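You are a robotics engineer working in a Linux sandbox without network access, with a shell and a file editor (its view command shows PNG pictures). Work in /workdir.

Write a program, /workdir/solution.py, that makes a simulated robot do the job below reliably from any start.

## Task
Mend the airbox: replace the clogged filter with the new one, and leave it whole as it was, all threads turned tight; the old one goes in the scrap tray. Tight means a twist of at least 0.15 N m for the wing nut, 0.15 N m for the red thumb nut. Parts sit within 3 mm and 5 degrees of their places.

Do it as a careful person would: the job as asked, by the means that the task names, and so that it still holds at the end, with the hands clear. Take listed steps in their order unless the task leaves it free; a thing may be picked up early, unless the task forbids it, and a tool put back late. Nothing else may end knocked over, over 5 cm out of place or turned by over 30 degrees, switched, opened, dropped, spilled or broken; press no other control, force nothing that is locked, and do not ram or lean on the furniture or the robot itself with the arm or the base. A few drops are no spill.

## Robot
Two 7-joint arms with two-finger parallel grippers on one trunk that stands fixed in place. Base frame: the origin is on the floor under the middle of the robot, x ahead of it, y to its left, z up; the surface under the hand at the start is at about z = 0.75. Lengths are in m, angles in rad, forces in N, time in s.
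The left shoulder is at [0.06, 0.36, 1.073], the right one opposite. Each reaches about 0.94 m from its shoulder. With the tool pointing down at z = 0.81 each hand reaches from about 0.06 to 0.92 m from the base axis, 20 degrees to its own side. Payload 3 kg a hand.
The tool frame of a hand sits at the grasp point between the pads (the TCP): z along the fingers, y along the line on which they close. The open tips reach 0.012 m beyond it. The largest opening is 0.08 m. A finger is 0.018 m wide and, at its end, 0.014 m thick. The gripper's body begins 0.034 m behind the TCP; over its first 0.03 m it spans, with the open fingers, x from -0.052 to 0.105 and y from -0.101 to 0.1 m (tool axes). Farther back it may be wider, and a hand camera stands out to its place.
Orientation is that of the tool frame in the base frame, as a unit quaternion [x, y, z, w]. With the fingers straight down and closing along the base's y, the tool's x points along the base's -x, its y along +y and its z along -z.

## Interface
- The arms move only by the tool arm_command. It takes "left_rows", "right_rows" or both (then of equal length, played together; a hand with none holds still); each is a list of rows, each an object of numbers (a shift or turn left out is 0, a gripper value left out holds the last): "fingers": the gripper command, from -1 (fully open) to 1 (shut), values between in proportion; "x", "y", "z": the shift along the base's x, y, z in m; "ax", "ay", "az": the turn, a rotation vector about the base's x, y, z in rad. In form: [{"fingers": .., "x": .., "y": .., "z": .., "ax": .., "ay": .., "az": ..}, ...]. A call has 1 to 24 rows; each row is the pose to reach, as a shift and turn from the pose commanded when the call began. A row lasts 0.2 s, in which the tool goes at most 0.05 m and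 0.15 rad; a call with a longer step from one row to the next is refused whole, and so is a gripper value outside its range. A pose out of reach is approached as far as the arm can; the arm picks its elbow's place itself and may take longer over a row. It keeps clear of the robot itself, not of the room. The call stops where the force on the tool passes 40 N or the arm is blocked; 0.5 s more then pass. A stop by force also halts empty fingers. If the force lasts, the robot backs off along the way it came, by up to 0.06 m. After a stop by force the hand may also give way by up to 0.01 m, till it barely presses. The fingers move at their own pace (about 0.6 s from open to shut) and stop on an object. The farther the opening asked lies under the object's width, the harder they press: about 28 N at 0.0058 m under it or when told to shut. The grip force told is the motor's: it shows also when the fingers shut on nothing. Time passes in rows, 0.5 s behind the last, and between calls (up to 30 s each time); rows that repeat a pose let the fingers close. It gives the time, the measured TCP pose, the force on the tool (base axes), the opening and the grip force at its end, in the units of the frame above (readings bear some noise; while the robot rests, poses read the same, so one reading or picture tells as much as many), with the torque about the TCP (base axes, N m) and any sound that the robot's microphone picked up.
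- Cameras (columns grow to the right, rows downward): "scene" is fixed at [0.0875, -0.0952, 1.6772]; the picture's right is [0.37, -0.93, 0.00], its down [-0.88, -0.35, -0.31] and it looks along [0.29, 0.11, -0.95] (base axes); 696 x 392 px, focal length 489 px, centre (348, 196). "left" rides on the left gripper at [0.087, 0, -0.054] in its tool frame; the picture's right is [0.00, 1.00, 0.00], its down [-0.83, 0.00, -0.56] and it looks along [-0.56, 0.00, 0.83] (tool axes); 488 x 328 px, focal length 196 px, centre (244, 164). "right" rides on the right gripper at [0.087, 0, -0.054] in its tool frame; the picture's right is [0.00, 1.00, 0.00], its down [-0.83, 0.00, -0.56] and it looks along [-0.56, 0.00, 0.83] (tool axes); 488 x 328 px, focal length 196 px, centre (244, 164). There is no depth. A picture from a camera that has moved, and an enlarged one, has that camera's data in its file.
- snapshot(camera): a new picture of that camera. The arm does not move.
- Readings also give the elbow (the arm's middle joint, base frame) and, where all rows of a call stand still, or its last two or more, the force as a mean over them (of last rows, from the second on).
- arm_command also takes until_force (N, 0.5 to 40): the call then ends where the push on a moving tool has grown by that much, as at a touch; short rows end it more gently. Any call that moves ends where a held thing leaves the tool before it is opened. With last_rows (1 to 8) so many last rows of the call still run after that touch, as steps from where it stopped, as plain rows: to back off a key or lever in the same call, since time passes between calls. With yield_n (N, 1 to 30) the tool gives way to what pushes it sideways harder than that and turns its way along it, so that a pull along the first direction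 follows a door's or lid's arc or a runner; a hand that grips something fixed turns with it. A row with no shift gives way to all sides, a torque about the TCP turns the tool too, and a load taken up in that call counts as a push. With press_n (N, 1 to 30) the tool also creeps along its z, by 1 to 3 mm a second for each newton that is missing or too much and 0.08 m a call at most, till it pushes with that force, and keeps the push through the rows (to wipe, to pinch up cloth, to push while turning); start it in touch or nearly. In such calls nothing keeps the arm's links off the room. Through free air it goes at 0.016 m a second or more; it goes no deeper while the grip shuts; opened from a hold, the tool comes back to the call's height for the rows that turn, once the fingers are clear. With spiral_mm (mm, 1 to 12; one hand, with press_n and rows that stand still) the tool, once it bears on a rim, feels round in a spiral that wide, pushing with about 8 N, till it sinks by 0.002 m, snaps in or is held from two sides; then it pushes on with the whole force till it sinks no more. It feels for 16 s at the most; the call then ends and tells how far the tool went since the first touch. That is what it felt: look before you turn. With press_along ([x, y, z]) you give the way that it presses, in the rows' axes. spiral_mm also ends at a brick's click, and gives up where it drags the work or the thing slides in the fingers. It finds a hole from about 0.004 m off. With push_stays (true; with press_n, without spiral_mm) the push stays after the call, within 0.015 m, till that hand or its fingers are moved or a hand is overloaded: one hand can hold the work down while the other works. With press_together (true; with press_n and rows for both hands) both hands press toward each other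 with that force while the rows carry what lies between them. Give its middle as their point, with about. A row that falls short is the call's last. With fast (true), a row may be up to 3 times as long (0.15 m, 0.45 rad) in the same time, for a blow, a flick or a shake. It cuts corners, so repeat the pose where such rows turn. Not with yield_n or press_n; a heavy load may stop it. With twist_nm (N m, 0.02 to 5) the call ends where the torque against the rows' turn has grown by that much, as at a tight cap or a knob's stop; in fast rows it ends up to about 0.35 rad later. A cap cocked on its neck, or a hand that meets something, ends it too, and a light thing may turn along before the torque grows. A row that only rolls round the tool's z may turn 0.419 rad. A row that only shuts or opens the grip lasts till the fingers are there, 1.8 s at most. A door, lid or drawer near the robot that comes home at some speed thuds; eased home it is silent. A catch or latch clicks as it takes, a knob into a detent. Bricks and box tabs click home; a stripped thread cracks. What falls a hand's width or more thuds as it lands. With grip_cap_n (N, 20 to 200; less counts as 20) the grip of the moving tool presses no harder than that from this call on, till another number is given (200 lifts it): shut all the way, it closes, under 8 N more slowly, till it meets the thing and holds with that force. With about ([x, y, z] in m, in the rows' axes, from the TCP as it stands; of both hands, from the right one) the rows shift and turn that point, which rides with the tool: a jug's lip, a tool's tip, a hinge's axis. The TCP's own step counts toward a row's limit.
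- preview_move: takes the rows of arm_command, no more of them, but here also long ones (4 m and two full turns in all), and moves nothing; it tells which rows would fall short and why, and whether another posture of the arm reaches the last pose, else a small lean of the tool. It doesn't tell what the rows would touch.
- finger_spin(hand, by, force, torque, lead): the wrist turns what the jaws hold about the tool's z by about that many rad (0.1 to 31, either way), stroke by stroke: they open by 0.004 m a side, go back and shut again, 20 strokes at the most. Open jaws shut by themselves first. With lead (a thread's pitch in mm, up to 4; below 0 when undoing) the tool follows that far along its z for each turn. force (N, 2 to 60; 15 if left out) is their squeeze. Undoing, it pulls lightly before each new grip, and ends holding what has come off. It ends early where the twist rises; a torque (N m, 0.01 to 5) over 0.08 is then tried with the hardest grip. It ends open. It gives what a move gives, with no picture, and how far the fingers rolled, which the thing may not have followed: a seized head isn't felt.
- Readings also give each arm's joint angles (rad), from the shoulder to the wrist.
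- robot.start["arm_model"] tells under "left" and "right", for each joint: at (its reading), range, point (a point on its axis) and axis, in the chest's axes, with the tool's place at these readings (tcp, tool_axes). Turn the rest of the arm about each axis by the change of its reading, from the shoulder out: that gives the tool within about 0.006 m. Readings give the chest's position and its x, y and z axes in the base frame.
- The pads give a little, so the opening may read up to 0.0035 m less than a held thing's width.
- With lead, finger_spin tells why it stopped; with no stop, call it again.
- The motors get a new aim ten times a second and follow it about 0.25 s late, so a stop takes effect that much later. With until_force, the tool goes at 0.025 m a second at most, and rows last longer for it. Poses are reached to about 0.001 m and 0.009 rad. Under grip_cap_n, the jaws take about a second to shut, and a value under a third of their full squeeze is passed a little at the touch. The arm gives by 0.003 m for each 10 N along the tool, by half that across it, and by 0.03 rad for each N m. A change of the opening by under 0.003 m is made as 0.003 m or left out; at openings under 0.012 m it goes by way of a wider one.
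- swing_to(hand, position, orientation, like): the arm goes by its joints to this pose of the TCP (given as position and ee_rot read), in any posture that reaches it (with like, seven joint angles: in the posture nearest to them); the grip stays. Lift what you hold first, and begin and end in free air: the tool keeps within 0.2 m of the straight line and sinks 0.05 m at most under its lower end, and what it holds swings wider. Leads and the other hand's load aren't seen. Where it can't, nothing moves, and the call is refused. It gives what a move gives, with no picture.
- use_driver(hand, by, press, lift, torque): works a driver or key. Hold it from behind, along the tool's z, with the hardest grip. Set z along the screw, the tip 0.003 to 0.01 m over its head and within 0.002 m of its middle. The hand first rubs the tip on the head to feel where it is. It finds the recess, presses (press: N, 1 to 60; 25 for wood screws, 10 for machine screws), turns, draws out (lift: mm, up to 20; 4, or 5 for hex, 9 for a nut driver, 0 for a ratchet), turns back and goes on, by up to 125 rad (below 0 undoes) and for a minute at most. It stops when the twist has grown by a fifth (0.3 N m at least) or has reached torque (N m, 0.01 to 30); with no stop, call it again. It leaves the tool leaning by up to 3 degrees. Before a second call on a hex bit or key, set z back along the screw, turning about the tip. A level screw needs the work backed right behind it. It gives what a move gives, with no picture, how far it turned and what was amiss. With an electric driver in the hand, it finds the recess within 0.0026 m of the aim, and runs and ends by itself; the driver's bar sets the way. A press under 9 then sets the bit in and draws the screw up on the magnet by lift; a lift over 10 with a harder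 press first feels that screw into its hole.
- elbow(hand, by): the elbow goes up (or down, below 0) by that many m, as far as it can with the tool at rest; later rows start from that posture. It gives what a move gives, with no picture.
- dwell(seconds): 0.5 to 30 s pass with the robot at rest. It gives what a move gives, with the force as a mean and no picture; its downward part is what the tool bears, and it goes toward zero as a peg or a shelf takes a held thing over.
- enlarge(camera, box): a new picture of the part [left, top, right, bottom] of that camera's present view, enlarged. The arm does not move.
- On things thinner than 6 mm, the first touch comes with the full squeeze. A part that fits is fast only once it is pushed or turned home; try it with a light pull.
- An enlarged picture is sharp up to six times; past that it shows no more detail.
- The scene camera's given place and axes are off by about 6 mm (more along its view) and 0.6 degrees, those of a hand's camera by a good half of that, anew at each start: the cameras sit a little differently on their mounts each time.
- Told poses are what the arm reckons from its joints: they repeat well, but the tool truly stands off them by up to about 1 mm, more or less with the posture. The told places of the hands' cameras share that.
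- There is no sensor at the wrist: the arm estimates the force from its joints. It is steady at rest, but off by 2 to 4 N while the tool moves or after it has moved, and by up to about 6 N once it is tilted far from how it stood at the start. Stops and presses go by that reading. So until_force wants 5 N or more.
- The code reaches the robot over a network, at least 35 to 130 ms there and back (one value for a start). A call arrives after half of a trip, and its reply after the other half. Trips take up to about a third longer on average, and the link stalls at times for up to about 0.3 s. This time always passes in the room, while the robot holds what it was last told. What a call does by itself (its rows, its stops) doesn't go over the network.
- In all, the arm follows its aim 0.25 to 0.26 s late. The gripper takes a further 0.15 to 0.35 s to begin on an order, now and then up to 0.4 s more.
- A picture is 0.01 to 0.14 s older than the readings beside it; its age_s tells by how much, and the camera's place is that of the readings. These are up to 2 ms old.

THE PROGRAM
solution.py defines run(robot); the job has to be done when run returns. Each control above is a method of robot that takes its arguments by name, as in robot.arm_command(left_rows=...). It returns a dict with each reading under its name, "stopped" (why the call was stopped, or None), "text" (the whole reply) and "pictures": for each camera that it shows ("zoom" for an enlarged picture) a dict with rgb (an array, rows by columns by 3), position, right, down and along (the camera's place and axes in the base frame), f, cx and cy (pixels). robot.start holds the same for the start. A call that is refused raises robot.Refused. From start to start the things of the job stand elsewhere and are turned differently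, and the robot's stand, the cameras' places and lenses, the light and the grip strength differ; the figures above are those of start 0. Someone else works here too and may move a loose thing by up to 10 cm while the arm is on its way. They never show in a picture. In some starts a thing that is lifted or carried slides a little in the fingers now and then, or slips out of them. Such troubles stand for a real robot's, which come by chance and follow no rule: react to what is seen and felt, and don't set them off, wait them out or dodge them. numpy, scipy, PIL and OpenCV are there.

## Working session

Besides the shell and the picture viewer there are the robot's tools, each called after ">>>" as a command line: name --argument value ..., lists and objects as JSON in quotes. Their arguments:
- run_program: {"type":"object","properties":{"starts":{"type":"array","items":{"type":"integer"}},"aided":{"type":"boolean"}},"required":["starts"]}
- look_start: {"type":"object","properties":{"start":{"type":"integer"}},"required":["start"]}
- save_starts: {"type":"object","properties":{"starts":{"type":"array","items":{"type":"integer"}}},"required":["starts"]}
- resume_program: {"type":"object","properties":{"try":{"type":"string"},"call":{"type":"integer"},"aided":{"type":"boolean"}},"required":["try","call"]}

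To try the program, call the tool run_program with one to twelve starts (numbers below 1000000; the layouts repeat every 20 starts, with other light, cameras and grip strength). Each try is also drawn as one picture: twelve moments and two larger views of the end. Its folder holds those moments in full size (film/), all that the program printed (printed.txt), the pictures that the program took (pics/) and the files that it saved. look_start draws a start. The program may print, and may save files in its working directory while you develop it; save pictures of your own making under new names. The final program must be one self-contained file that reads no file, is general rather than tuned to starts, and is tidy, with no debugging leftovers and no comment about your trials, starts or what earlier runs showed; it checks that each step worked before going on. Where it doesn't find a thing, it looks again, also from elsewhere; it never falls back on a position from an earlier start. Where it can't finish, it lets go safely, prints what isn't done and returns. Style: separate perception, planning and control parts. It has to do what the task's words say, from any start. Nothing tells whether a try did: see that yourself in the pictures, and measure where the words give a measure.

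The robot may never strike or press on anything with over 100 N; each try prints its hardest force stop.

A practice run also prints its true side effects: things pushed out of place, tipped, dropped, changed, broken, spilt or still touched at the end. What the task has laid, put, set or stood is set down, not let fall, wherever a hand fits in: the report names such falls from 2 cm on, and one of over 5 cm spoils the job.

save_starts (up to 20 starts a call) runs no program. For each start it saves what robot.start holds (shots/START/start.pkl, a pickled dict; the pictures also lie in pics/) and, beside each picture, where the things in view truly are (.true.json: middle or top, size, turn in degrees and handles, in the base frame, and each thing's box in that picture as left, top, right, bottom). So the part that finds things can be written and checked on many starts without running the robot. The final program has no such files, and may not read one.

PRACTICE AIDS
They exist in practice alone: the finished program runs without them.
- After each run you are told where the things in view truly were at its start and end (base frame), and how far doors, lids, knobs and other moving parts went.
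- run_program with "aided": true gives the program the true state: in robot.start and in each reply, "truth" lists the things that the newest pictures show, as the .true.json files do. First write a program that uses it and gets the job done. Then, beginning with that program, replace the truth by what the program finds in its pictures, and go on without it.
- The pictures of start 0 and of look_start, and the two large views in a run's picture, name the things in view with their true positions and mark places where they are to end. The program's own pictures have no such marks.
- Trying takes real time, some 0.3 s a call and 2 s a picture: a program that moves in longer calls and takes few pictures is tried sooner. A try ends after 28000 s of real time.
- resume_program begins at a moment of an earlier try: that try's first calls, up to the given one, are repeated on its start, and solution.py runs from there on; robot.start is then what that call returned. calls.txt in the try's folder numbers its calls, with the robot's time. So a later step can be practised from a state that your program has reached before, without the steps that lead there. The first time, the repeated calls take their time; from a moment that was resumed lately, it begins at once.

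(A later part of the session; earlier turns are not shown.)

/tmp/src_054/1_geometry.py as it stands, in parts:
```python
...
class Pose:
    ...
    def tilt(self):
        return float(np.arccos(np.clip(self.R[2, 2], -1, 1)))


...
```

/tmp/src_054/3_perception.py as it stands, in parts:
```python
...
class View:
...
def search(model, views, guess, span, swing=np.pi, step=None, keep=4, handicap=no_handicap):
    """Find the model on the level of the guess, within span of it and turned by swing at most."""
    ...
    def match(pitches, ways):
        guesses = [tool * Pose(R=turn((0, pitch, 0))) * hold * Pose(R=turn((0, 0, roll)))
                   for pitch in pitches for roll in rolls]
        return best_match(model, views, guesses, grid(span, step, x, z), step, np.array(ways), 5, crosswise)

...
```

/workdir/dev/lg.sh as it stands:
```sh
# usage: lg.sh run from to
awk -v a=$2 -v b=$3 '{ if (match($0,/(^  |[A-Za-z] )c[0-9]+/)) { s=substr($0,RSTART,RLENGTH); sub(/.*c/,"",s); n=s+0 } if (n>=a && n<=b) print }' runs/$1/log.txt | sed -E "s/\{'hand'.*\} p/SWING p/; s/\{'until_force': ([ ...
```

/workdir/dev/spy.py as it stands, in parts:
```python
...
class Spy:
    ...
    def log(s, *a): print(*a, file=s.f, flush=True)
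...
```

```bash
cd /workdir && grep -v "^  c" runs/054_start124/log.txt | awk '/^STEP/{print} /INJECT|SLIPPED|HUNT|grip|down|examined|TROUBLE|MAKE|fit/{print}' | cut -c1-175 | tail -75; grep -n "passed its limit" runs/054_start124/log.txt | cut -c1-200
```

```text
grip c92 left thumb nut [0.533, 0.082, 0.84, -0.202, 0.0]
grip c131 left thumb nut [0.533, 0.082, 0.846, -0.19, 0.0]
down c145 left thumb nut 0.0003 [0.445, 0.273, 0.767, -0.526, 0.0] 0.0038
STEP c149 3
grip c156 cover [0.518, 0.003, 0.84, -0.177, 0.0]
INJECT cover [0.506, -0.374, 0.884] 
SLIPPED c166 cover [ 0.51 -0.4   0.88] T([0.49, -0.355, 0.794], -38.0, 25) H([0.532, 0.001], -101.0)
HUNT c168 cover
examined c190 cover at[0.4949, -0.3495, 0.7795] yaw-128.0 err[0.72 0.33 0.1 ] tyaw52.0 tilt25 0.4256 [0.4948, -0.3487, 0.7723] 0.6586
grip c202 cover [0.49, -0.356, 0.798, 0.895, -0.4]
down c217 cover -0.0016 [0.505, -0.403, 0.771, 1.304, 0.0] 0.0228
examined c231 cover at[0.5052, -0.4034, 0.7506] yaw-104.6 err[ 0.01 -0.32  0.64] tyaw76.0 tilt0 0.0104 [0.505, -0.4028, 0.766] 0.7132
STEP c231 4
grip c238 wing nut [0.518, 0.003, 0.842, 1.379, 0.0]
grip c284 wing nut [0.518, 0.004, 0.849, 1.333, 0.0]
down c295 wing nut 0.0001 [0.413, -0.222, 0.766, 0.004, 0.0] 0.0042
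STEP c299 5
grip c303 end plate [0.519, 0.003, 0.829, -0.172, 0.0]
down c318 end plate 0.0006 [0.671, -0.178, 0.767, -0.004, -0.0] 0.0018
STEP c322 6
grip c330 clogged filter [0.518, 0.004, 0.813, -0.172, 0.0]
down c348 clogged filter -0.0000 [0.535, 0.227, 0.813, 0.002, 0.0] 0.0026
STEP c353 7
grip c361 new filter [0.562, -0.268, 0.809, 0.0, 0.0]
fit c377 new filter 0.0002 [0.15 0.45]
STEP c381 8
grip c387 end plate [0.671, -0.178, 0.767, -0.004, 0.0]
fit c403 end plate 0.0007 [ 0.42 -0.02]
STEP c407 9
grip c411 wing nut [0.413, -0.222, 0.766, 0.006, 0.0]
INJECT wing nut [0.413, -0.222, 0.85] 
SLIPPED c419 wing nut [ 0.41 -0.22  0.88] T([0.464, -0.21, 0.755], -31.0, 121) H([0.532, 0.001], -100.0)
HUNT c421 wing nut
examined c439 wing nut at[0.4676, -0.2047, 0.7593] yaw-120.8 err[ 0.16 -0.68  0.16] tyaw59.0 tilt121 2.1078 [0.4601, -0.206, 0.754] 0.5956
grip c452 wing nut [0.461, -0.216, 0.766, 1.033, -0.4]
down c467 wing nut 0.0003 [0.55, -0.209, 0.769, 1.565, -0.0] 1.7136
examined c477 wing nut at[0.5513, -0.2033, 0.7567] yaw-94.5 err[ 0.76 -1.36 -2.04] tyaw89.0 tilt121 2.0584 [0.554, -0.2084, 0.7538] 0.4902
HUNT c477 wing nut
examined c494 wing nut at[0.5498, -0.2028, 0.7601] yaw-92.4 err[-0.64 -0.7   1.1 ] tyaw89.0 tilt121 2.0977 [0.5546, -0.2101, 0.7472] 0.5721
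examined c494 wing nut at[0.5498, -0.2028, 0.7601] yaw-92.4 err[-0.64 -0.7   1.07] tyaw89.0 tilt121 2.0964 [0.5494, -0.2097, 0.7561] 0.5714
grip c508 wing nut [0.549, -0.216, 0.767, 1.529, -0.58]
HUNT c514 wing nut
examined c537 wing nut at[0.5505, -0.2013, 0.7593] yaw-88.0 err[-0.3  -0.31  0.37] tyaw93.0 tilt121 2.0826 [0.5547, -0.2085, 0.7478] 0.6425
grip c552 wing nut [0.551, -0.215, 0.766, 1.606, -0.4]
down c566 wing nut 0.0010 [0.549, -0.208, 0.768, 1.574, -0.0] 1.6767
examined c576 wing nut at[0.5495, -0.2027, 0.7596] yaw-91.8 err[ 0.18 -0.62  0.56] tyaw89.0 tilt121 2.1050 [0.5531, -0.2097, 0.7499] 0.5676
grip c590 wing nut [0.549, -0.216, 0.767, 1.54, -0.58]
down c605 wing nut -0.0005 [0.55, -0.208, 0.769, 1.568, -0.0] 1.5242
examined c617 wing nut at[0.548, -0.2003, 0.7569] yaw-90.5 err[-0.08  0.7   0.94] tyaw90.0 tilt90 1.5715 [0.5481, -0.2087, 0.7553] 0.8117
grip c632 wing nut [0.548, -0.216, 0.767, 1.562, -0.58]
down c663 wing nut -0.0043 [0.61, -0.313, 0.765, 1.571, 0.88] 0.1113
examined c684 wing nut at[0.5977, -0.3473, 0.7688] yaw75.1 2.0761 [0.61, -0.3253, 0.758] 0.0918
HUNT c684 wing nut
examined c702 wing nut at[0.5413, -0.2, 0.7564] yaw-89.7 err[0.31 0.03 0.37] tyaw91.0 tilt90 1.5728 [0.5412, -0.2078, 0.7561] 0.8067
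grip c717 wing nut [0.541, -0.215, 0.766, 1.576, -0.58]
HUNT c723 wing nut
examined c747 wing nut at[0.5275, -0.191, 0.7582] yaw-89.9 err[ 0.44 -0.98 -0.71] tyaw87.0 tilt121 2.0814 [0.5291, -0.1959, 0.7531] 0.5400
grip c755 wing nut [0.527, -0.205, 0.765, -1.568, 0.75]
down c774 wing nut -0.0001 [0.582, -0.252, 0.771, 0.0, -0.0] 1.3326
examined c783 wing nut at[0.5821, -0.2519, 0.7602] yaw1.2 err[-0.08 -0.68  1.12] tyaw181.0 tilt121 2.1077 [0.5884, -0.2514, 0.7546] 0.7641
grip c809 wing nut [0.595, -0.251, 0.767, 3.163, -0.58]
SLIPPED c816 wing nut [ 0.6  -0.25  0.78] T([0.587, -0.248, 0.755], 92.0, 121) H([0.532, 0.001], -100.0)
HUNT c818 wing nut
examined c848 wing nut at[0.5803, -0.2483, 0.7596] yaw2.2 err[ 0.1  -0.04  0.45] tyaw182.0 tilt121 2.1174 [0.5869, -0.2478, 0.7525] 0.7771
grip c874 wing nut [0.593, -0.248, 0.767, 3.18, -0.58]
SLIPPED c881 wing nut [ 0.6  -0.25  0.78] T([0.586, -0.237, 0.755], 125.0, 121) H([0.532, 0.001], -100.0)
HUNT c883 wing nut
examined c910 wing nut at[0.5807, -0.2411, 0.7599] yaw35.0 err[ 0.2  -0.2   0.73] tyaw215.0 tilt121 2.1265 [0.5862, -0.2373, 0.7538] 0.8063
grip c918 wing nut [0.591, -0.234, 0.767, 0.612, 0.75]
down c933 wing nut -0.0001 [0.579, -0.252, 0.771, 0.004, -0.0] 1.3753
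examined c942 wing nut at[0.5826, -0.2523, 0.7595] yaw1.4 err[ 0.58 -0.07  0.61] tyaw180.0 tilt121 2.0820 [0.5889, -0.2517, 0.7545] 0.7638
grip c967 wing nut [0.596, -0.252, 0.767, 3.165, -0.58]
down c987 wing nut -0.0005 [0.549, -0.208, 0.769, 1.572, 0.0] 1.5033
examined c997 wing nut at[0.5494, -0.2015, 0.7563] yaw-90.4 err[ 0.33 -0.55  0.28] tyaw90.0 tilt90 1.5742 [0.5492, -0.2096, 0.7552] 0.8036
TROUBLE c1002 Traceback (most recent call last):
582:  c636 t1119 n1  p[0.5512, -0.218, 0.7721] y1.57 F[0.0, -0.7, -2.3] Mz0.01 w0.0168 g0.1 q0.5,-0.1 STOP row 1 : force on tool passed its limit at 40 N (readings are 
```

```bash
cd /workdir && sh dev/lg.sh 054_start124 452 468 150; echo ...; sh dev/lg.sh 054_start124 508 514 150; echo ...; sh dev/lg.sh 054_start124 632 642 150; echo ...;  sh dev/lg.sh 054_start124 655 664 150; echo ...; sh dev/lg.sh 054_start124 717 723 150;  echo ...; sh dev/lg.sh 054_start124 755 774 150; echo ...; sh dev/lg.sh 054_start124 809 816 150
```

```text
  c452 t823 n0 SWING p[0.4522,-0.2314,0.8071] y1.03 F[0.1,-2.1,-0.9] w0.0462 g0.0 q0.3,0.5  
grip c452 wing nut [0.461,-0.216,0.766,1.033,-0.4]
  c453 t824 n1  p[0.4523,-0.2314,0.8071] y1.03 F[0.2,-2.1,-0.8] w0.0462 g0.1 q0.3,0.5  
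  c454 t825 n5 uf8 p[0.4568,-0.2228,0.7856] y1.03 F[-0.6,-1.8,-1.1] w0.0462 g0.0 q0.4,0.5  
  c455 t827 n6 uf8 p[0.4608,-0.2168,0.7668] y1.03 F[0.6,-1.6,-1.8] w0.0462 g0.0 q0.4,0.4  
  c456 t829 n1  p[0.4607,-0.2169,0.7659] y1.03 F[0.6,-2.2,-1.5] w0.0329 g30.0 q0.5,0.4  
  c457 t830 n3  p[0.4561,-0.2254,0.7892] y1.03 F[1.2,0.8,-3.0] w0.0329 g29.6 q0.4,0.5  
  c458 t837 n1  p[0.4561,-0.2252,0.8133] y1.03 F[0.3,-1.4,-4.4] w0.0329 g30.2 q0.3,0.6  
  c459 t838 n0 SWING p[0.456,-0.225,0.8136] y1.03 F[1.2,-1.0,-2.5] w0.0329 g29.8 q0.3,0.6  
  c460 t839 n3  p[0.4876,-0.2188,0.8141] y1.21 F[-0.7,-0.2,-1.1] w0.0329 g30.5 q0.3,0.3  
  c461 t840 n3  p[0.5183,-0.2141,0.8134] y1.39 F[-0.1,0.4,-0.5] w0.0329 g29.3 q0.3,0.1  
  c462 t841 n3  p[0.5498,-0.2079,0.8132] y1.57 F[0.5,-0.1,0.3] w0.0329 g30.1 q0.4,-0.1  
hold c464 wing nut at[0.5499,-0.1968,0.8019] yaw-90.1 err[-0.09  0.31 -0.2 ] tyaw90.0 tilt98 0.7770 p[-11.11  -0.07  11.27] r[-135.92    0.06  117.95]
  c465 t843 n1  p[0.5498,-0.2087,0.8034] y1.57 F[0.4,-0.8,0.8] w0.0329 g29.9 q0.4,-0.1  
  c466 t845 n7 uf7 p[0.5503,-0.2086,0.7727] y1.57 F[1.6,-1.0,0.8] w0.0329 g29.6 q0.5,-0.1  
  c467 t847 n7 uf6 p[0.5502,-0.2091,0.7689] y1.57 F[0.8,0.9,0.6] w0.0329 g30.1 q0.5,-0.1 STOP6 touch
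down c467 wing nut 0.0003 [0.55,-0.209,0.769,1.565,-0.0] 1.7136
  c468 t848 n1  p[0.5502,-0.2091,0.7688] y1.57 F[0.8,1.0,0.8] w0.0458 g0.0 q0.5,-0.1  
...
  c508 t927 n2  p[0.5479,-0.2408,0.8046] y1.53 F[-1.8,-1.3,-1.5] w0.0458 g0.0 q0.4,0.1  
grip c508 wing nut [0.549,-0.216,0.767,1.529,-0.58]
  c509 t928 n1  p[0.5479,-0.2412,0.8047] y1.53 F[-0.9,-1.7,-1.6] w0.0458 g0.1 q0.4,0.1  
  c510 t930 n5 uf8 p[0.5486,-0.2284,0.7848] y1.53 F[0.1,-0.9,-2.2] w0.0458 g0.1 q0.5,0.1  
  c511 t931 n6 uf8 p[0.5487,-0.2165,0.7676] y1.53 F[-0.2,-2.4,-0.8] w0.0458 g0.1 q0.5,0.1  
  c512 t933 n1  p[0.5495,-0.218,0.7704] y1.53 F[0.4,-3.4,2.9] w0.0 g23.6 q0.5,0.1  
  c513 t934 n1  p[0.5493,-0.2182,0.7699] y1.53 F[-0.6,0.2,-3.1] w0.0458 g0.0 q0.5,0.1  
  c514 t936 n4  p[0.5475,-0.2414,0.8052] y1.53 F[0.8,-0.1,-4.2] w0.0458 g0.0 q0.4,0.1  
HUNT c514 wing nut
...
  c632 t1114 n2  p[0.5471,-0.2403,0.8046] y1.56 F[0.2,-1.1,-2.6] w0.0458 g0.1 q0.4,-0.2  
grip c632 wing nut [0.548,-0.216,0.767,1.562,-0.58]
  c633 t1114 n1  p[0.547,-0.2402,0.8046] y1.56 F[-0.1,-0.9,-2.6] w0.0458 g0.1 q0.4,-0.2  
  c634 t1116 n5 uf8 p[0.5468,-0.2277,0.7848] y1.57 F[-0.1,-1.2,-2.4] w0.0458 g0.1 q0.5,-0.2  
  c635 t1118 n6 uf8 p[0.5485,-0.2159,0.7676] y1.56 F[-0.5,-1.3,-2.7] w0.0458 g0.0 q0.5,-0.1  
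  c636 t1119 n1  p[0.5512,-0.218,0.7721] y1.57 F[0.0,-0.7,-2.3] w0.0168 g0.1 q0.5,-0.1 STOP1 force on tool passed its limit at 40 N (readings are 
  c637 t1120 n3  p[0.5512,-0.2319,0.7933] y1.57 F[-1.9,-0.5,-3.3] w0.0171 g0.1 q0.5,-0.2  
  c638 t1122 n0 {'seconds': 1.5} p[0.5513,-0.2317,0.7933] y1.57 F[-2.0,-0.5,-3.3] w0.0171 g0.0 q0.5,-0.2  
  c639 t1124 n1  p[0.5508,-0.2316,0.8151] y1.57 F[2.2,-0.9,-3.3] w0.0171 g0.1 q0.4,-0.2  
  c640 t1126 n0 {'seconds': 1.5} p[0.551,-0.2314,0.8153] y1.57 F[1.9,-1.1,-3.4] w0.0171 g0.0 q0.4,-0.2  
  c641 t1127 n3  p[0.5635,-0.248,0.8159] y1.56 F[1.1,0.6,-0.7] w0.0171 g0.0 q0.4,-0.3  
  c642 t1129 n0 {'seconds': 1.5} p[0.5633,-0.2476,0.8159] y1.57 F[0.9,0.5,-0.9] w0.0171 g0.0 q0.4,-0.3  
...
hold c656 wing nut at[0.6105,-0.3284,0.7932] yaw-81.5 0.0178 p[-7.26 -0.23 26.2 ] r[-82.23  -6.37 151.7 ]
hold c656 wing nut at[0.6107,-0.3446,0.7873] yaw-82.4 0.0767 p[-1.5  -0.42 42.53] r[-58.24  -5.39 163.25]
  c657 t1150 n1  p[0.6101,-0.3122,0.8052] y1.57 F[4.7,1.2,4.4] w0.0171 g0.2 q0.7,-0.3  
  c658 t1152 n0 {'seconds': 1.5} p[0.6102,-0.3122,0.8053] y1.57 F[4.6,1.1,4.3] w0.0171 g0.0 q0.7,-0.3  
  c659 t1153 n0 SWING p[0.6102,-0.3122,0.8053] y1.57 F[4.8,1.1,4.3] w0.0171 g0.1 q0.7,-0.3  
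  c660 t1155 n7 uf7 p[0.6102,-0.3123,0.7737] y1.57 F[4.2,1.4,3.4] w0.0171 g0.1 q0.7,-0.3  
  c661 t1157 n0 {'seconds': 1.5} p[0.61,-0.3124,0.7734] y1.57 F[4.2,1.2,3.2] w0.0171 g0.0 q0.7,-0.3  
  c662 t1159 n7 uf6 p[0.6101,-0.3122,0.7653] y1.57 F[3.8,0.8,2.9] w0.0171 g0.0 q0.8,-0.3  
  c663 t1161 n0 {'seconds': 1.5} p[0.61,-0.3122,0.7654] y1.57 F[3.8,0.9,3.0] w0.0171 g0.0 q0.8,-0.3  
down c663 wing nut -0.0043 [0.61,-0.313,0.765,1.571,0.88] 0.1113
  c664 t1162 n1  p[0.61,-0.3122,0.7654] y1.57 F[3.7,0.9,3.0] w0.0458 g0.2 q0.8,-0.3  
...
  c717 t1246 n0 SWING p[0.5417,-0.2402,0.8039] y1.57 F[0.1,1.3,-2.0] w0.0458 g0.1 q0.4,0.3  
grip c717 wing nut [0.541,-0.215,0.766,1.576,-0.58]
  c718 t1247 n1  p[0.5418,-0.2402,0.8039] y1.57 F[0.0,1.2,-1.9] w0.0458 g0.0 q0.4,0.3  
  c719 t1249 n5 uf8 p[0.5416,-0.2273,0.7854] y1.57 F[1.3,-0.5,-1.1] w0.0458 g0.0 q0.5,0.3  
  c720 t1250 n6 uf8 p[0.5418,-0.2159,0.7662] y1.57 F[0.4,-2.1,-2.2] w0.0458 g0.1 q0.5,0.3  
  c721 t1252 n1  p[0.5415,-0.2158,0.766] y1.57 F[-0.1,-0.4,-1.0] w0.0 g23.2 q0.5,0.3 STOP1 held thing left tool; commanded pose is now measured 
  c722 t1253 n1  p[0.5416,-0.2158,0.766] y1.57 F[-0.2,-0.6,-1.2] w0.0462 g0.0 q0.5,0.3  
  c723 t1254 n3  p[0.5415,-0.2405,0.8041] y1.57 F[-0.5,-0.1,-2.3] w0.0462 g0.1 q0.4,0.3  
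HUNT c723 wing nut
...
  c755 t1303 n0 SWING p[0.5272,-0.2343,0.7984] y-1.57 F[-0.3,-1.7,-1.6] w0.0462 g0.1 q0.4,0.3  
grip c755 wing nut [0.527,-0.205,0.765,-1.568,0.75]
  c756 t1304 n1  p[0.5272,-0.2346,0.7983] y-1.57 F[-0.3,-1.9,-1.7] w0.0462 g0.1 q0.4,0.3  
  c757 t1305 n5 uf8 p[0.5278,-0.2193,0.7814] y-1.57 F[-0.6,-0.6,-2.4] w0.0462 g0.0 q0.5,0.4  
  c758 t1307 n6 uf8 p[0.5271,-0.2045,0.7656] y-1.57 F[-0.9,-1.7,-3.5] w0.0462 g0.1 q0.6,0.4  
  c759 t1309 n1  p[0.5271,-0.2045,0.7655] y-1.57 F[-0.8,-1.8,-3.5] w0.0329 g30.2 q0.6,0.4  
  c760 t1310 n3  p[0.5269,-0.2213,0.7838] y-1.57 F[0.7,-1.1,-3.7] w0.0329 g29.7 q0.5,0.4  
  c761 t1316 n2  p[0.5266,-0.2211,0.8154] y-1.57 F[-0.4,-0.9,-4.8] w0.0329 g29.7 q0.4,0.3  
  c762 t1317 n0 SWING p[0.5266,-0.2212,0.8159] y-1.57 F[-1.2,-1.0,-5.0] w0.0329 g29.9 q0.4,0.3  
  c763 t1318 n3  p[0.5342,-0.2255,0.8157] y-1.34 F[0.7,0.0,-1.5] w0.0329 g30.0 q0.4,0.3  
  c764 t1320 n3  p[0.5426,-0.2303,0.816] y-1.12 F[1.0,0.1,-0.7] w0.0329 g30.1 q0.4,0.2  
  c765 t1321 n3  p[0.5496,-0.2347,0.8159] y-0.90 F[0.0,-1.5,-0.2] w0.0329 g29.7 q0.4,0.2  
  c766 t1322 n3  p[0.5577,-0.2391,0.8159] y-0.67 F[2.1,-0.3,-1.0] w0.0329 g30.2 q0.4,0.2  
  c767 t1323 n3  p[0.5649,-0.243,0.8157] y-0.45 F[-0.6,-0.9,0.1] w0.0329 g29.9 q0.4,0.1  
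  c768 t1324 n3  p[0.5728,-0.2478,0.8159] y-0.23 F[1.6,-0.2,-0.6] w0.0329 g29.8 q0.4,0.1  
  c769 t1325 n3  p[0.5798,-0.2522,0.8156] y-0.01 F[0.7,-0.4,-0.1] w0.0329 g29.9 q0.4,0.1  
hold c771 wing nut at[0.5736,-0.2523,0.8009] yaw-0.9 err[ 1.4  -0.42 -0.22] tyaw180.0 tilt78 0.7571 p[ 6.23 -0.17 14.7 ] r[-0.34 76.47  0.43]
  c772 t1328 n1  p[0.5814,-0.2518,0.806] y-0.01 F[0.7,-0.8,0.0] w0.0329 g29.7 q0.4,0.1  
  c773 t1329 n7 uf7 p[0.5815,-0.2524,0.7743] y0.00 F[1.0,-0.3,0.3] w0.0329 g29.7 q0.5,0.1  
  c774 t1331 n7 uf6 p[0.5817,-0.252,0.7707] y0.00 F[1.5,-0.1,0.8] w0.0329 g30.2 q0.5,0.1 STOP6 touch
down c774 wing nut -0.0001 [0.582,-0.252,0.771,0.0,-0.0] 1.3326
...
  c809 t1378 n0 SWING p[0.6203,-0.2511,0.8049] y-3.12 F[1.3,-0.6,2.0] w0.0458 g0.0 q0.8,0.3  
grip c809 wing nut [0.595,-0.251,0.767,3.163,-0.58]
  c810 t1379 n1  p[0.6203,-0.2512,0.8049] y-3.12 F[1.5,-0.6,2.1] w0.0458 g0.0 q0.8,0.3  
  c811 t1381 n5 uf8 p[0.6076,-0.2514,0.786] y-3.12 F[3.5,0.5,2.3] w0.0458 g0.1 q0.8,0.3  
  c812 t1382 n6 uf8 p[0.5951,-0.2517,0.7671] y-3.12 F[1.4,0.8,0.7] w0.0458 g0.1 q0.8,0.3  
  c813 t1384 n1  p[0.5952,-0.2517,0.7673] y-3.12 F[1.2,0.8,0.6] w0.0329 g29.9 q0.8,0.3  
  c814 t1385 n3  p[0.6024,-0.2516,0.7782] y-3.12 F[2.9,0.6,2.3] w0.0018 g0.1 q0.8,0.3 STOP2 held thing left tool; commanded pose is now measured 
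  c815 t1387 n0 {'seconds': 1.5} p[0.602,-0.2515,0.7777] y-3.12 F[3.1,1.1,2.2] w0.0 g23.2 q0.8,0.3  
SLIPPED c816 wing nut [ 0.6  -0.25  0.78] T([0.587,-0.248,0.755],92.0,121) H([0.532,0.001],-100.0)
```

```bash
cd /workdir && sed -n 95,239p src/2_models.py
```

```text
        self.middle = self.height / 2 * UP

    def lowest(self, pose):
        return pose.apply(self.hull)[:, 2].min()

    def lying_at(self, point, rests):
        """Poses with the middle at the point, for each of the rests."""
        attitudes = [turn(2 * np.pi * k / count * UP) @ turn((0, tilt, 0)) @ turn(roll * UP)
                     for tilt, roll, count in rests for k in range(count)]
        return [Pose(point - axes @ self.middle, axes) for axes in attitudes]

    def grounded(self, pose, level):
        """The pose, raised or lowered until its lowest point is on the level."""
        return pose.moved((level - self.lowest(pose)) * UP)

    def hides(self, pose, points, eye, grow):
        """Which of the points this thing, at that pose, hides from the eye."""
        points, eye = pose.local(points), pose.local(eye)
        way = eye - points
        length = np.linalg.norm(way, axis=1, keepdims=True)
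        steps = np.r_[np.arange(0.0008, 0.02, 0.0008), np.arange(0.02, 0.2, 0.0025)]
        q = points[:, None] + (way / length)[:, None] * np.minimum(steps, length)[..., None]
        hidden = np.zeros(len(points), bool)
        for solid in self.solids:
            hidden |= solid.contains(q, grow).any(1)
        return hidden

    def near_sight(self, pose, point, radius, eye):
        """Could this thing, at that pose, hide any of the ball round the point?"""
        way = eye - point
        share = np.clip((pose.p - point) @ way / (way @ way), 0, 1)
        return np.linalg.norm(point + share * way - pose.p) < radius + np.linalg.norm(self.hull, axis=1).max()

    def facing_edges(self, pose, eye):
        """The edge points and tangents (own frame) that the thing does not hide itself."""
        flanks = [f for solid in self.solids for f in solid.flanks(pose.local(eye))]
        points, tangents = joined([self.edges] + flanks)
        keep = ~self.hides(pose, pose.apply(points), eye, -0.0003)
        return points[keep], tangents[keep]

    def seen_edges(self, pose, view):
        """Those of the facing edges that the view shows."""
        points, tangents = self.facing_edges(pose, view.pose.p)
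        keep = view.shows(pose.apply(points))
        for other, where in view.blockers:
            if (other.detailed is not self.detailed and keep.any()
                    and other.near_sight(where, pose.p, self.radius + self.height, view.pose.p)):
                keep[keep] = ~other.hides(where, pose.apply(points[keep]), view.pose.p, 0.0004)
        return points[keep], tangents[keep]


def fingers_model(opening):
    """Both fingers in the tool frame, as blocks that step outward toward the hand."""
    blocks = [(0.0, 0.015, -0.007, 0.0125), (0.003, 0.021, -0.013, -0.002),
              (0.006, 0.027, -0.022, -0.008), (0.003, 0.029, -0.045, -0.02)]
    solids = [Box((-0.0095, side * (opening / 2 + inner), back), (0.0095, side * (opening / 2 + outer), front))
              for side in (-1, 1) for inner, outer, back, front in blocks]
    return Model(solids, [ring(0.001, 0)])


BENCH = 0.75
RIM = 0.07
STUD_Y = 0.08
SIDE_STUD_TOP = 0.086
MIDDLE_STUD_TOP = 0.09


def walls(half_x, half_y, thickness, height):
    return [Box((s * half_x, -half_y + 0.01, 0), (s * (half_x - thickness), half_y - 0.01, height)) for s in (-1, 1)] + \
           [Box((-half_x + 0.01, s * half_y, 0), (half_x - 0.01, s * (half_y - thickness), height)) for s in (-1, 1)]


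def cover_model():
    solids = [Box((-0.067, -0.102, 0), (0.067, 0.102, 0.004)), Cylinder(0.027, 0.004, 0.03, flanks=8),
              Cylinder(0.025, 0.004, 0.032)]
    knob = [ring(0.027, 0.004), ring(0.027, 0.03), ring(0.025, 0.032)]
    ribs = [line((s * x, -0.083, 0.0045), (s * x, 0.083, 0.0045), 20) for s in (-1, 1) for x in (0.036, 0.046, 0.056)]
    holes = [ring(0.0037, 0.004, (0, y), 12) for y in (-STUD_Y, STUD_Y)]
    rests = [(0, 0, 72)] + [(tilt, roll, 48) for tilt in (0.2, 0.45, 0.7) for roll in (0, np.pi / 2)]
    return Model(solids, [outline(0.07, 0.1048, 0.013, 0.004), *knob], symmetry=np.pi, rests=rests,
                 marks=ribs + holes + 2 * knob)


def housing_model():
    solids = walls(0.07, 0.105, 0.004, RIM)
    edges = [outline(0.07, 0.105, 0.013, RIM, 16), outline(0.066, 0.101, 0.009, RIM, 16)]
    for centre in ((0, -STUD_Y), (0, STUD_Y)):
        solids += [Cylinder(0.003, 0.068, SIDE_STUD_TOP - 0.001, centre, flanks=12), Cylinder(0.0075, 0.004, 0.067, centre)]
        edges += [ring(0.002, SIDE_STUD_TOP, centre, 16), ring(0.0065, 0.068, centre, 20), ring(0.0075, 0.067, centre, 20)]
    return Model(solids, edges, symmetry=np.pi)


def stud_model():
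    """The free end of a stud, with the origin on its tip."""
    return Model([Cylinder(0.003, -0.011, -0.001, flanks=14)], [ring(0.002, 0, count=24)])


def thumb_nut_model():
    solids = [Cylinder(0.012, 0.006, 0.017, flanks=8), Cylinder(0.011, 0.006, 0.018), Cylinder(0.008, 0, 0.006, flanks=5)]
    edges = [ring(0.011, 0.018), ring(0.012, 0.017), ring(0.012, 0.006), ring(0.008, 0, count=32)]
    paint = np.vstack([ring(0.01, z, count=10)[0] for z in (0.008, 0.017)])
    rests = [(0, 0, 1), (np.pi / 2, 0, 24), (1.08, 0, 24), (np.pi, 0, 1)]
    return Model(solids, edges, tint="red", paint=paint, rests=rests)


def wing_nut_model():
    solids = [Cylinder(0.0065, 0.0003, 0.0075, bore=0.0032, flanks=5)]
    edges = [ring(0.0065, 0.0075, count=24), ring(0.0032, 0.007, count=16), ring(0.0065, 0.0003, count=24)]
    for side in (-1, 1):
        solids.append(Box((-0.00075, side * 0.0056, 0.0029), (0.00075, side * 0.0169, 0.016)))
        for x in (-0.00075, 0.00075):
            corners = [(x, side * y, z) for y, z in ((0.0056, 0.0029), (0.0169, 0.0029), (0.0169, 0.016), (0.0056, 0.016))]
            edges += [line(a, b, 8) for a, b in zip(corners, corners[1:] + corners[:1])]
    paint = np.array([(0, side * y, z) for side in (-1, 1) for y in (0.008, 0.014) for z in (0.006, 0.012)])
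    rests = [(0, 0, 24), (2.16, 0, 24)] + [(np.pi / 2, roll, 24) for roll in (-0.38, 0, 0.38)]
    return Model(solids, edges, symmetry=np.pi, tint="brass", paint=paint, rests=rests)


def plate_model():
    solids = [Cylinder(0.0402, 0, 0.0026), Cylinder(0.0131, 0.003, 0.0146, flanks=5), Cylinder(0.0126, 0.003, 0.015)]
    edges = [ring(0.0402, 0.0026, count=72), ring(0.0131, 0.0026, count=32), ring(0.0131, 0.0146, count=32),
             ring(0.0126, 0.015, count=32), ring(0.004, 0.015, count=16)]
    rests = [(0, 0, 1), (0.2, 0, 8), (0.4, 0, 12), (0.6, 0, 16), (0.85, 0, 20), (1.1, 0, 24), (1.35, 0, 24)]
    return Model(solids, edges, rests=rests)


def filter_model(tint=None):
    edges = [ring(0.0411, 0.058), ring(0.025, 0.058), ring(0.0411, 0.0545), ring(0.0411, 0)]
    return Model([Cylinder(0.0411, 0, 0.058, bore=0.025, flanks=8)], edges, tint=tint,
                 paint=ring(0.033, 0.058, count=16)[0], rests=[(0, 0, 1), (0.25, 0, 8), (np.pi / 2, 0, 36)])


def tray_model():
    paint = np.array([(x, y, 0.02) for x in np.linspace(-0.05, 0.05, 4) for y in np.linspace(-0.05, 0.05, 4)])
    return Model(walls(0.0625, 0.0625, 0.003, 0.03), [outline(0.0625, 0.0625, 0.008, 0.03, 16)],
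                 symmetry=np.pi / 2, tint="blue", paint=paint)


def leaflet_model():
    foot, top, side = np.array([-0.094, 0, 0]), np.array([0.092, 0, 0.265]), np.array([0, 0.21, 0])
    edges = [line(foot - side, foot + side, 40)]
    edges += [line(foot + s * side, (foot + top) / 2 + s * side, 20) for s in (-1, 1)]
    return Model([], edges, symmetry=2 * np.pi)
```

```bash
cd /workdir && cat > dev/tilts.py <<'EOF'
import glob,re
rows=[]
for f in sorted(glob.glob('runs/0[3-9][0-9]_start*/log.txt')):
    L=[l for l in open(f) if not l.startswith('  c')]
    for i,l in enumerate(L):
        m=re.match(r'down c(\d+) (.*nut) (\S+) \[(.*)\] (\S+)',l)
        if m and float(m[5])>0.2:
            hold=next((h for h in L[i-1::-1][:3] if h.startswith('hold')),'')
            ht=re.search(r'tilt(\d+) (\S+)',hold)
            nx=next((re.search(r'tilt(\d+)',h)[1] for h in L[i+1:i+6] if re.match('examined|sight',h) and m[2] in h and re.search(r'tilt(\d+)',h)),None)
            rows.append((m[2][-8:],float(m[5]),f[5:18],m[1],m[3],m[4].split(',')[-1],ht and ht.groups(),nx))
for r in sorted(rows): print(*r)
EOF
python3 dev/tilts.py
cat > dev/grips.py <<'EOF'
import glob,re
rows=[]
for f in sorted(glob.glob('runs/0[3-9][0-9]_start*/log.txt')):
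    L=list(open(f)); last={}
    for i,l in enumerate(L):
        m=re.match(r'examined c\d+ (.*nut) .*tilt(\d+)',l)
        if m: last[m[1]]=int(m[2])
        m=re.match(r'down c\d+ (.*nut)',l)
        if m: last[m[1]]=0
        m=re.match(r'grip c(\d+) (.*nut) \[(.*)\]',l)
        if m and last.get(m[2],0)>20:
            nx=next((h.split()[0] for h in L[i+1:] if re.match('HUNT|SLIPPED|down|fit|INJECT',h)),None)
            w=[re.search(r' w(\S+)',h)[1] for h in L[i+1:i+7] if h.startswith('  c')]
            rows.append((m[2][-8:],last[m[2]],float(m[3].split(',')[-1]),f[5:18],m[1],nx,w[3:5]))
for r in sorted(rows): print(*r)
EOF
python3 dev/grips.py
```

```text
humb nut 0.3189 049_start111/ 323 -0.0025  0.878 ('90', '0.4129') 83
wing nut 0.487 049_start103/ 853 -0.0009  0.88 ('31', '0.2869') 0
wing nut 1.0647 049_start103/ 807 0.0015  0.878 ('59', '0.7966') 90
wing nut 1.3326 054_start124/ 774 -0.0001  -0.0 ('78', '0.7571') 121
wing nut 1.3753 054_start124/ 933 -0.0001  -0.0 ('78', '0.7590') 121
wing nut 1.5033 054_start124/ 987 -0.0005  0.0 ('87', '0.7673') 90
wing nut 1.5242 054_start124/ 605 -0.0005  -0.0 ('87', '0.8006') 90
wing nut 1.6378 054_start130/ 581 -0.0036  0.0 ('89', '0.5917') 90
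wing nut 1.6379 049_start108/ 1008 0.0094  0.876 ('117', '-0.0054') 116
wing nut 1.6767 054_start124/ 566 0.0010  -0.0 ('98', '0.7719') 121
wing nut 1.7136 054_start124/ 467 0.0003  -0.0 ('98', '0.7770') 121
wing nut 1.787 048_start106/ 202 0.0078  -0.578 ('75', '0.3441') None
wing nut 1.787 048_start106/ 212 0.0072  -0.578 ('105', '0.3194') None
wing nut 1.8948 048_start106/ 128 -0.0039  0.88 ('90', '0.3525') 121
wing nut 2.1476 049_start103/ 718 -0.0002  -0.579 ('128', '0.2432') 121
wing nut 2.153 049_start103/ 758 -0.0015  0.881 ('112', '0.4042') 121
humb nut 62 -0.2 049_start111/ 188 down ['0.0183', '0.0183']
humb nut 83 -0.2 049_start111/ 153 down ['0.018', '0.018']
humb nut 83 0.0 049_start111/ 228 down ['0.024', '0.024']
humb nut 83 0.0 049_start111/ 254 down ['0.0231', '0.0231']
humb nut 83 0.0 049_start111/ 277 down ['0.018', '0.018']
humb nut 83 0.0 049_start111/ 299 down ['0.018', '0.018']
humb nut 83 0.4 049_start111/ 354 SLIPPED ['0.018', '0.018']
wing nut 90 -0.58 054_start124/ 632 down ['0.0168', '0.0171']
wing nut 90 -0.58 054_start124/ 717 HUNT ['0.0', '0.0462']
wing nut 90 -0.2 049_start103/ 835 down ['0.0211', '0.0211']
wing nut 90 0.2 054_start130/ 564 down ['0.0155', '0.0155']
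wing nut 90 0.75 054_start130/ 623 HUNT ['0.0459', '0.0459']
wing nut 121 -0.58 054_start124/ 508 HUNT ['0.0', '0.0458']
wing nut 121 -0.58 054_start124/ 590 down ['0.0329', '0.0329']
wing nut 121 -0.58 054_start124/ 809 SLIPPED ['0.0329', '0.0018']
wing nut 121 -0.58 054_start124/ 874 SLIPPED ['0.0329', '0.0']
wing nut 121 -0.58 054_start124/ 967 down ['0.0329', '0.0329']
wing nut 121 -0.4 054_start124/ 452 down ['0.0329', '0.0329']
wing nut 121 -0.4 054_start124/ 552 down ['0.0329', '0.0329']
wing nut 121 -0.2 048_start106/ 172 down ['0.0202', '0.0154']
wing nut 121 -0.2 049_start103/ 787 down ['0.0326', '0.0326']
wing nut 121 -0.2 049_start108/ 917 HUNT ['0.0442', '0.0442']
wing nut 121 0.0 049_start103/ 687 HUNT ['0.0441', '0.0441']
wing nut 121 0.0 049_start103/ 703 down ['0.0126', '0.0126']
wing nut 121 0.0 049_start103/ 741 down ['0.0161', '0.0161']
wing nut 121 0.2 049_start108/ 869 HUNT ['0.0442', '0.0442']
wing nut 121 0.2 049_start108/ 956 INJECT ['0.0333', '0.0333']
wing nut 121 0.2 049_start108/ 994 down ['0.0129', '0.0129']
wing nut 121 0.4 048_start106/ 83 down ['0.0077', '0.0077']
wing nut 121 0.75 054_start124/ 755 down ['0.0329', '0.0329']
wing nut 121 0.75 054_start124/ 918 down ['0.0325', '0.0325']
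wing nut 121 0.88 049_start109/ 520 INJECT ['0.0328', '0.0328']
```

```bash
cd /workdir && grep -v "^  c" runs/054_start127/log.txt | tail -42 | cut -c1-170 | head -32; echo; grep -v "^  c" runs/054_start128/log.txt | awk '/INJECT/{p=1} p' | cut -c1-170 | tail -75 | head -60
```

```text
       ~~~~~~~^^
  File "solution.py", line 1971, in park
    return self.set_down(*spot, tolerance=0.004 + 0.007 * (len(tried) + self.in_doubt))
           ~~~~~~~~~~~~~^^^^^^^^^^^^^^^^^^^^^^^^^^^^^^^^^^^^^^^^^^^^^^^^^^^^^^^^^^^^^^^
  File "solution.py", line 2095, in set_down
    self.pilot.travel(raised(setting_place(part, world.hold, point, yaw, lean), HOVER))
    ~~~~~~~~~~~~~~~~~^^^^^^^^^^^^^^^^^^^^^^^^^^^^^^^^^^^^^^^^^^^^^^^^^^^^^^^^^^^^^^^^^^
  File "solution.py", line 1624, in travel
    self.travel_to_any([goal])
    ~~~~~~~~~~~~~~~~~~^^^^^^^^
  File "solution.py", line 1619, in travel_to_any
    if self.try_travel(goal):
       ~~~~~~~~~~~~~~~^^^^^^
  File "solution.py", line 1591, in try_travel
    if self.follow(way):
       ~~~~~~~~~~~^^^^^
  File "solution.py", line 1576, in follow
    if not self.checked(arm.move(start + share * (corner - start), step=0.03)):
           ~~~~~~~~~~~~^^^^^^^^^^^^^^^^^^^^^^^^^^^^^^^^^^^^^^^^^^^^^^^^^^^^^^^
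  File "solution.py", line 1562, in checked
    raise Slipped
<run_path>.Slipped

During handling of the above exception, another exception occurred:

Traceback (most recent call last):
  File "solution.py", line 2501, in run
    to_do[0][1]()
    ~~~~~~~~~~~^^
  File "solution.py", line 2440, in take_off
    self.handler.set_aside(part)
    ~~~~~~~~~~~~~~~~~~~~~~^^^^^^

clues c443 end plate at[0.3674, 0.0974, 0.7535] yaw0.2 err[-226.36   14.85    2.83] tyaw156.0 tilt176 0.2059 0.1600 0.1213 T([0.594, 0.081, 0.758], 66.0, 176) H([0.502, -
clues c444 end plate at[0.4892, -0.1101, 0.8107] yaw-1.7 err[-104.86 -189.66   60.02] tyaw156.0 tilt176 0.1920 0.0900 0.2686 T([0.594, 0.081, 0.758], 66.0, 176) H([0.502,
examined c454 end plate at[0.4867, -0.1102, 0.8077] yaw113.1 err[-109.1  -187.12   55.76] tyaw156.0 tilt176 0.6308 [0.4891, -0.1087, 0.818] 0.3263
clues c455 end plate at[0.3429, -0.1452, 0.7876] yaw180.0 err[-258.43 -226.16   31.4 ] tyaw156.0 tilt176 1.3293 0.1200 0.3976 T([0.594, 0.081, 0.758], 66.0, 176) H([0.502
examined c465 end plate at[0.3468, -0.1306, 0.7976] yaw-22.5 0.5851 [0.3356, -0.1452, 0.7894] 0.1377
clues c466 end plate at[0.4717, -0.1185, 0.8131] yaw2.0 0.1393 0.0900 0.2887 TNone H([0.502, -0.118], -98.0)
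examined c476 end plate at[0.4882, -0.1158, 0.8128] yaw-0.2 err[-105.62 -196.86   62.25] tyaw156.0 tilt176 0.0264 [0.4728, -0.1185, 0.8206] 0.3114
clues c485 end plate at[0.4466, -0.2961, 0.7467] yaw-0.2 err[-147.82 -376.1    -3.83] tyaw156.0 tilt176 0.1432 0.1600 0.1398 T([0.594, 0.081, 0.758], 66.0, 176) H([0.502,
clues c486 end plate at[0.491, -0.1171, 0.8122] yaw0.3 err[-102.69 -198.16   61.66] tyaw156.0 tilt176 0.0442 0.0900 0.2124 T([0.594, 0.081, 0.758], 66.0, 176) H([0.502, -
clues c487 end plate at[0.6585, -0.1588, 0.7827] yaw1.6 err[  70.44 -239.57   29.27] tyaw156.0 tilt176 0.9199 0.1200 0.3812 T([0.594, 0.081, 0.758], 66.0, 176) H([0.502, 
examined c500 end plate at[0.6784, -0.1516, 0.7872] yaw-0.1 err[  91.84 -232.57   30.49] tyaw156.0 tilt176 1.3998 [0.6644, -0.1586, 0.7873] 0.2585
clues c501 end plate at[0.5695, -0.3483, 0.8035] yaw-0.0 err[ -24.51 -428.68   53.03] tyaw156.0 tilt176 0.0768 0.0900 0.2758 T([0.594, 0.081, 0.758], 66.0, 176) H([0.502,
examined c513 end plate at[0.5667, -0.3473, 0.8078] yaw-0.2 err[ -27.5  -428.28   57.25] tyaw156.0 tilt176 0.0333 [0.5695, -0.3477, 0.811] 0.3068
clues c523 end plate at[0.371, -0.3015, 0.7514] yaw0.7 err[-223.89 -382.22    0.87] tyaw156.0 tilt176 0.1212 0.1600 0.1328 T([0.594, 0.081, 0.758], 66.0, 176) H([0.502, -
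clues c524 end plate at[0.4809, -0.1121, 0.8118] yaw-1.0 err[-114.38 -192.21   61.09] tyaw156.0 tilt176 0.2096 0.0900 0.3372 T([0.594, 0.081, 0.758], 66.0, 176) H([0.502,
clues c525 end plate at[0.3245, -0.3146, 0.7865] yaw-0.0 err[-262.01 -395.63   29.36] tyaw156.0 tilt176 1.4580 0.1200 0.3999 T([0.594, 0.081, 0.758], 66.0, 176) H([0.502,
examined c540 end plate at[0.3212, -0.3002, 0.7912] yaw-135.2 err[-277.97 -386.39   34.81] tyaw156.0 tilt176 1.3570 [0.332, -0.3146, 0.7874] 0.1428
clues c541 end plate at[0.4159, -0.3535, 0.7792] yaw-2.8 err[-177.9  -435.55   28.63] tyaw156.0 tilt176 0.1490 0.0900 0.1995 T([0.594, 0.081, 0.758], 66.0, 176) H([0.502,
clues c553 end plate at[0.7542, -0.4414, 0.748] yaw0.0 err[ 160.41 -521.99   -2.46] tyaw156.0 tilt176 0.0544 0.1600 0.0913 T([0.594, 0.081, 0.758], 66.0, 176) H([0.502, -
clues c554 end plate at[0.5097, -0.1411, 0.8231] yaw0.5 err[ -82.94 -221.56   72.48] tyaw156.0 tilt176 0.1975 0.0900 0.3377 T([0.594, 0.081, 0.758], 66.0, 176) H([0.502, 
examined c564 end plate at[0.4888, -0.1205, 0.8077] yaw-103.8 err[-106.22 -205.95   55.72] tyaw156.0 tilt176 0.6501 [0.5111, -0.1406, 0.8305] 0.2669
clues c565 end plate at[0.7305, -0.4236, 0.7884] yaw93.0 err[ 136.03 -497.76   33.56] tyaw156.0 tilt176 1.1414 0.1200 0.3199 T([0.594, 0.081, 0.758], 66.0, 176) H([0.502,
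examined c576 end plate at[0.7464, -0.4261, 0.7799] yaw-146.3 1.1138 [0.73, -0.4168, 0.7916] 0.1772
clues c577 end plate at[0.5328, -0.4951, 0.7718] yaw-0.2 0.1216 0.0900 0.0790 TNone H([0.502, -0.118], -98.0)
clues c589 end plate at[0.3124, -0.3406, 0.7644] yaw-1.9 err[-282.08 -421.27   13.84] tyaw156.0 tilt176 0.0762 0.1600 0.1234 T([0.594, 0.081, 0.758], 66.0, 176) H([0.502,
clues c590 end plate at[0.4718, -0.1413, 0.8194] yaw-0.3 err[-122.59 -221.47   68.85] tyaw156.0 tilt176 0.1194 0.0900 0.4187 T([0.594, 0.081, 0.758], 66.0, 176) H([0.502,
examined c601 end plate at[0.4876, -0.1157, 0.8116] yaw-0.5 err[-106.68 -196.72   61.09] tyaw156.0 tilt176 0.0356 [0.4714, -0.1405, 0.8269] 0.2994
clues c602 end plate at[0.3567, -0.3948, 0.7865] yaw-180.0 err[-244.64 -475.79   30.27] tyaw156.0 tilt176 1.3360 0.1200 0.5710 T([0.594, 0.081, 0.758], 66.0, 176) H([0.50
examined c613 end plate at[0.3408, -0.3959, 0.7878] yaw15.5 1.1086 [0.3494, -0.3948, 0.7883] 0.2944
clues c614 end plate at[0.4362, -0.495, 0.7863] yaw-0.4 0.1550 0.0900 0.1464 TNone H([0.502, -0.118], -98.0)
TROUBLE c614 Traceback (most recent call last):
  File "solution.py", line 2221, in carry
    if deliver():
       ~~~~~~~^^
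  File "solution.py", line 1971, in park
    return self.set_down(*spot, tolerance=0.004 + 0.007 * (len(tried) + self.in_doubt))
           ~~~~~~~~~~~~~^^^^^^^^^^^^^^^^^^^^^^^^^^^^^^^^^^^^^^^^^^^^^^^^^^^^^^^^^^^^^^^
  File "solution.py", line 2095, in set_down
    self.pilot.travel(raised(setting_place(part, world.hold, point, yaw, lean), HOVER))
    ~~~~~~~~~~~~~~~~~^^^^^^^^^^^^^^^^^^^^^^^^^^^^^^^^^^^^^^^^^^^^^^^^^^^^^^^^^^^^^^^^^^
  File "solution.py", line 1624, in travel
    self.travel_to_any([goal])
    ~~~~~~~~~~~~~~~~~~^^^^^^^^
  File "solution.py", line 1619, in travel_to_any
    if self.try_travel(goal):
       ~~~~~~~~~~~~~~~^^^^^^
  File "solution.py", line 1591, in try_travel
    if self.follow(way):
       ~~~~~~~~~~~^^^^^
  File "solution.py", line 1576, in follow
    if not self.checked(arm.move(start + share * (corner - start), step=0.03)):
           ~~~~~~~~~~~~^^^^^^^^^^^^^^^^^^^^^^^^^^^^^^^^^^^^^^^^^^^^^^^^^^^^^^^
  File "solution.py", line 1562, in checked
    raise Slipped
<run_path>.Slipped

During handling of the above exception, another exception occurred:

Traceback (most recent call last):
  File "solution.py", line 2501, in run
```

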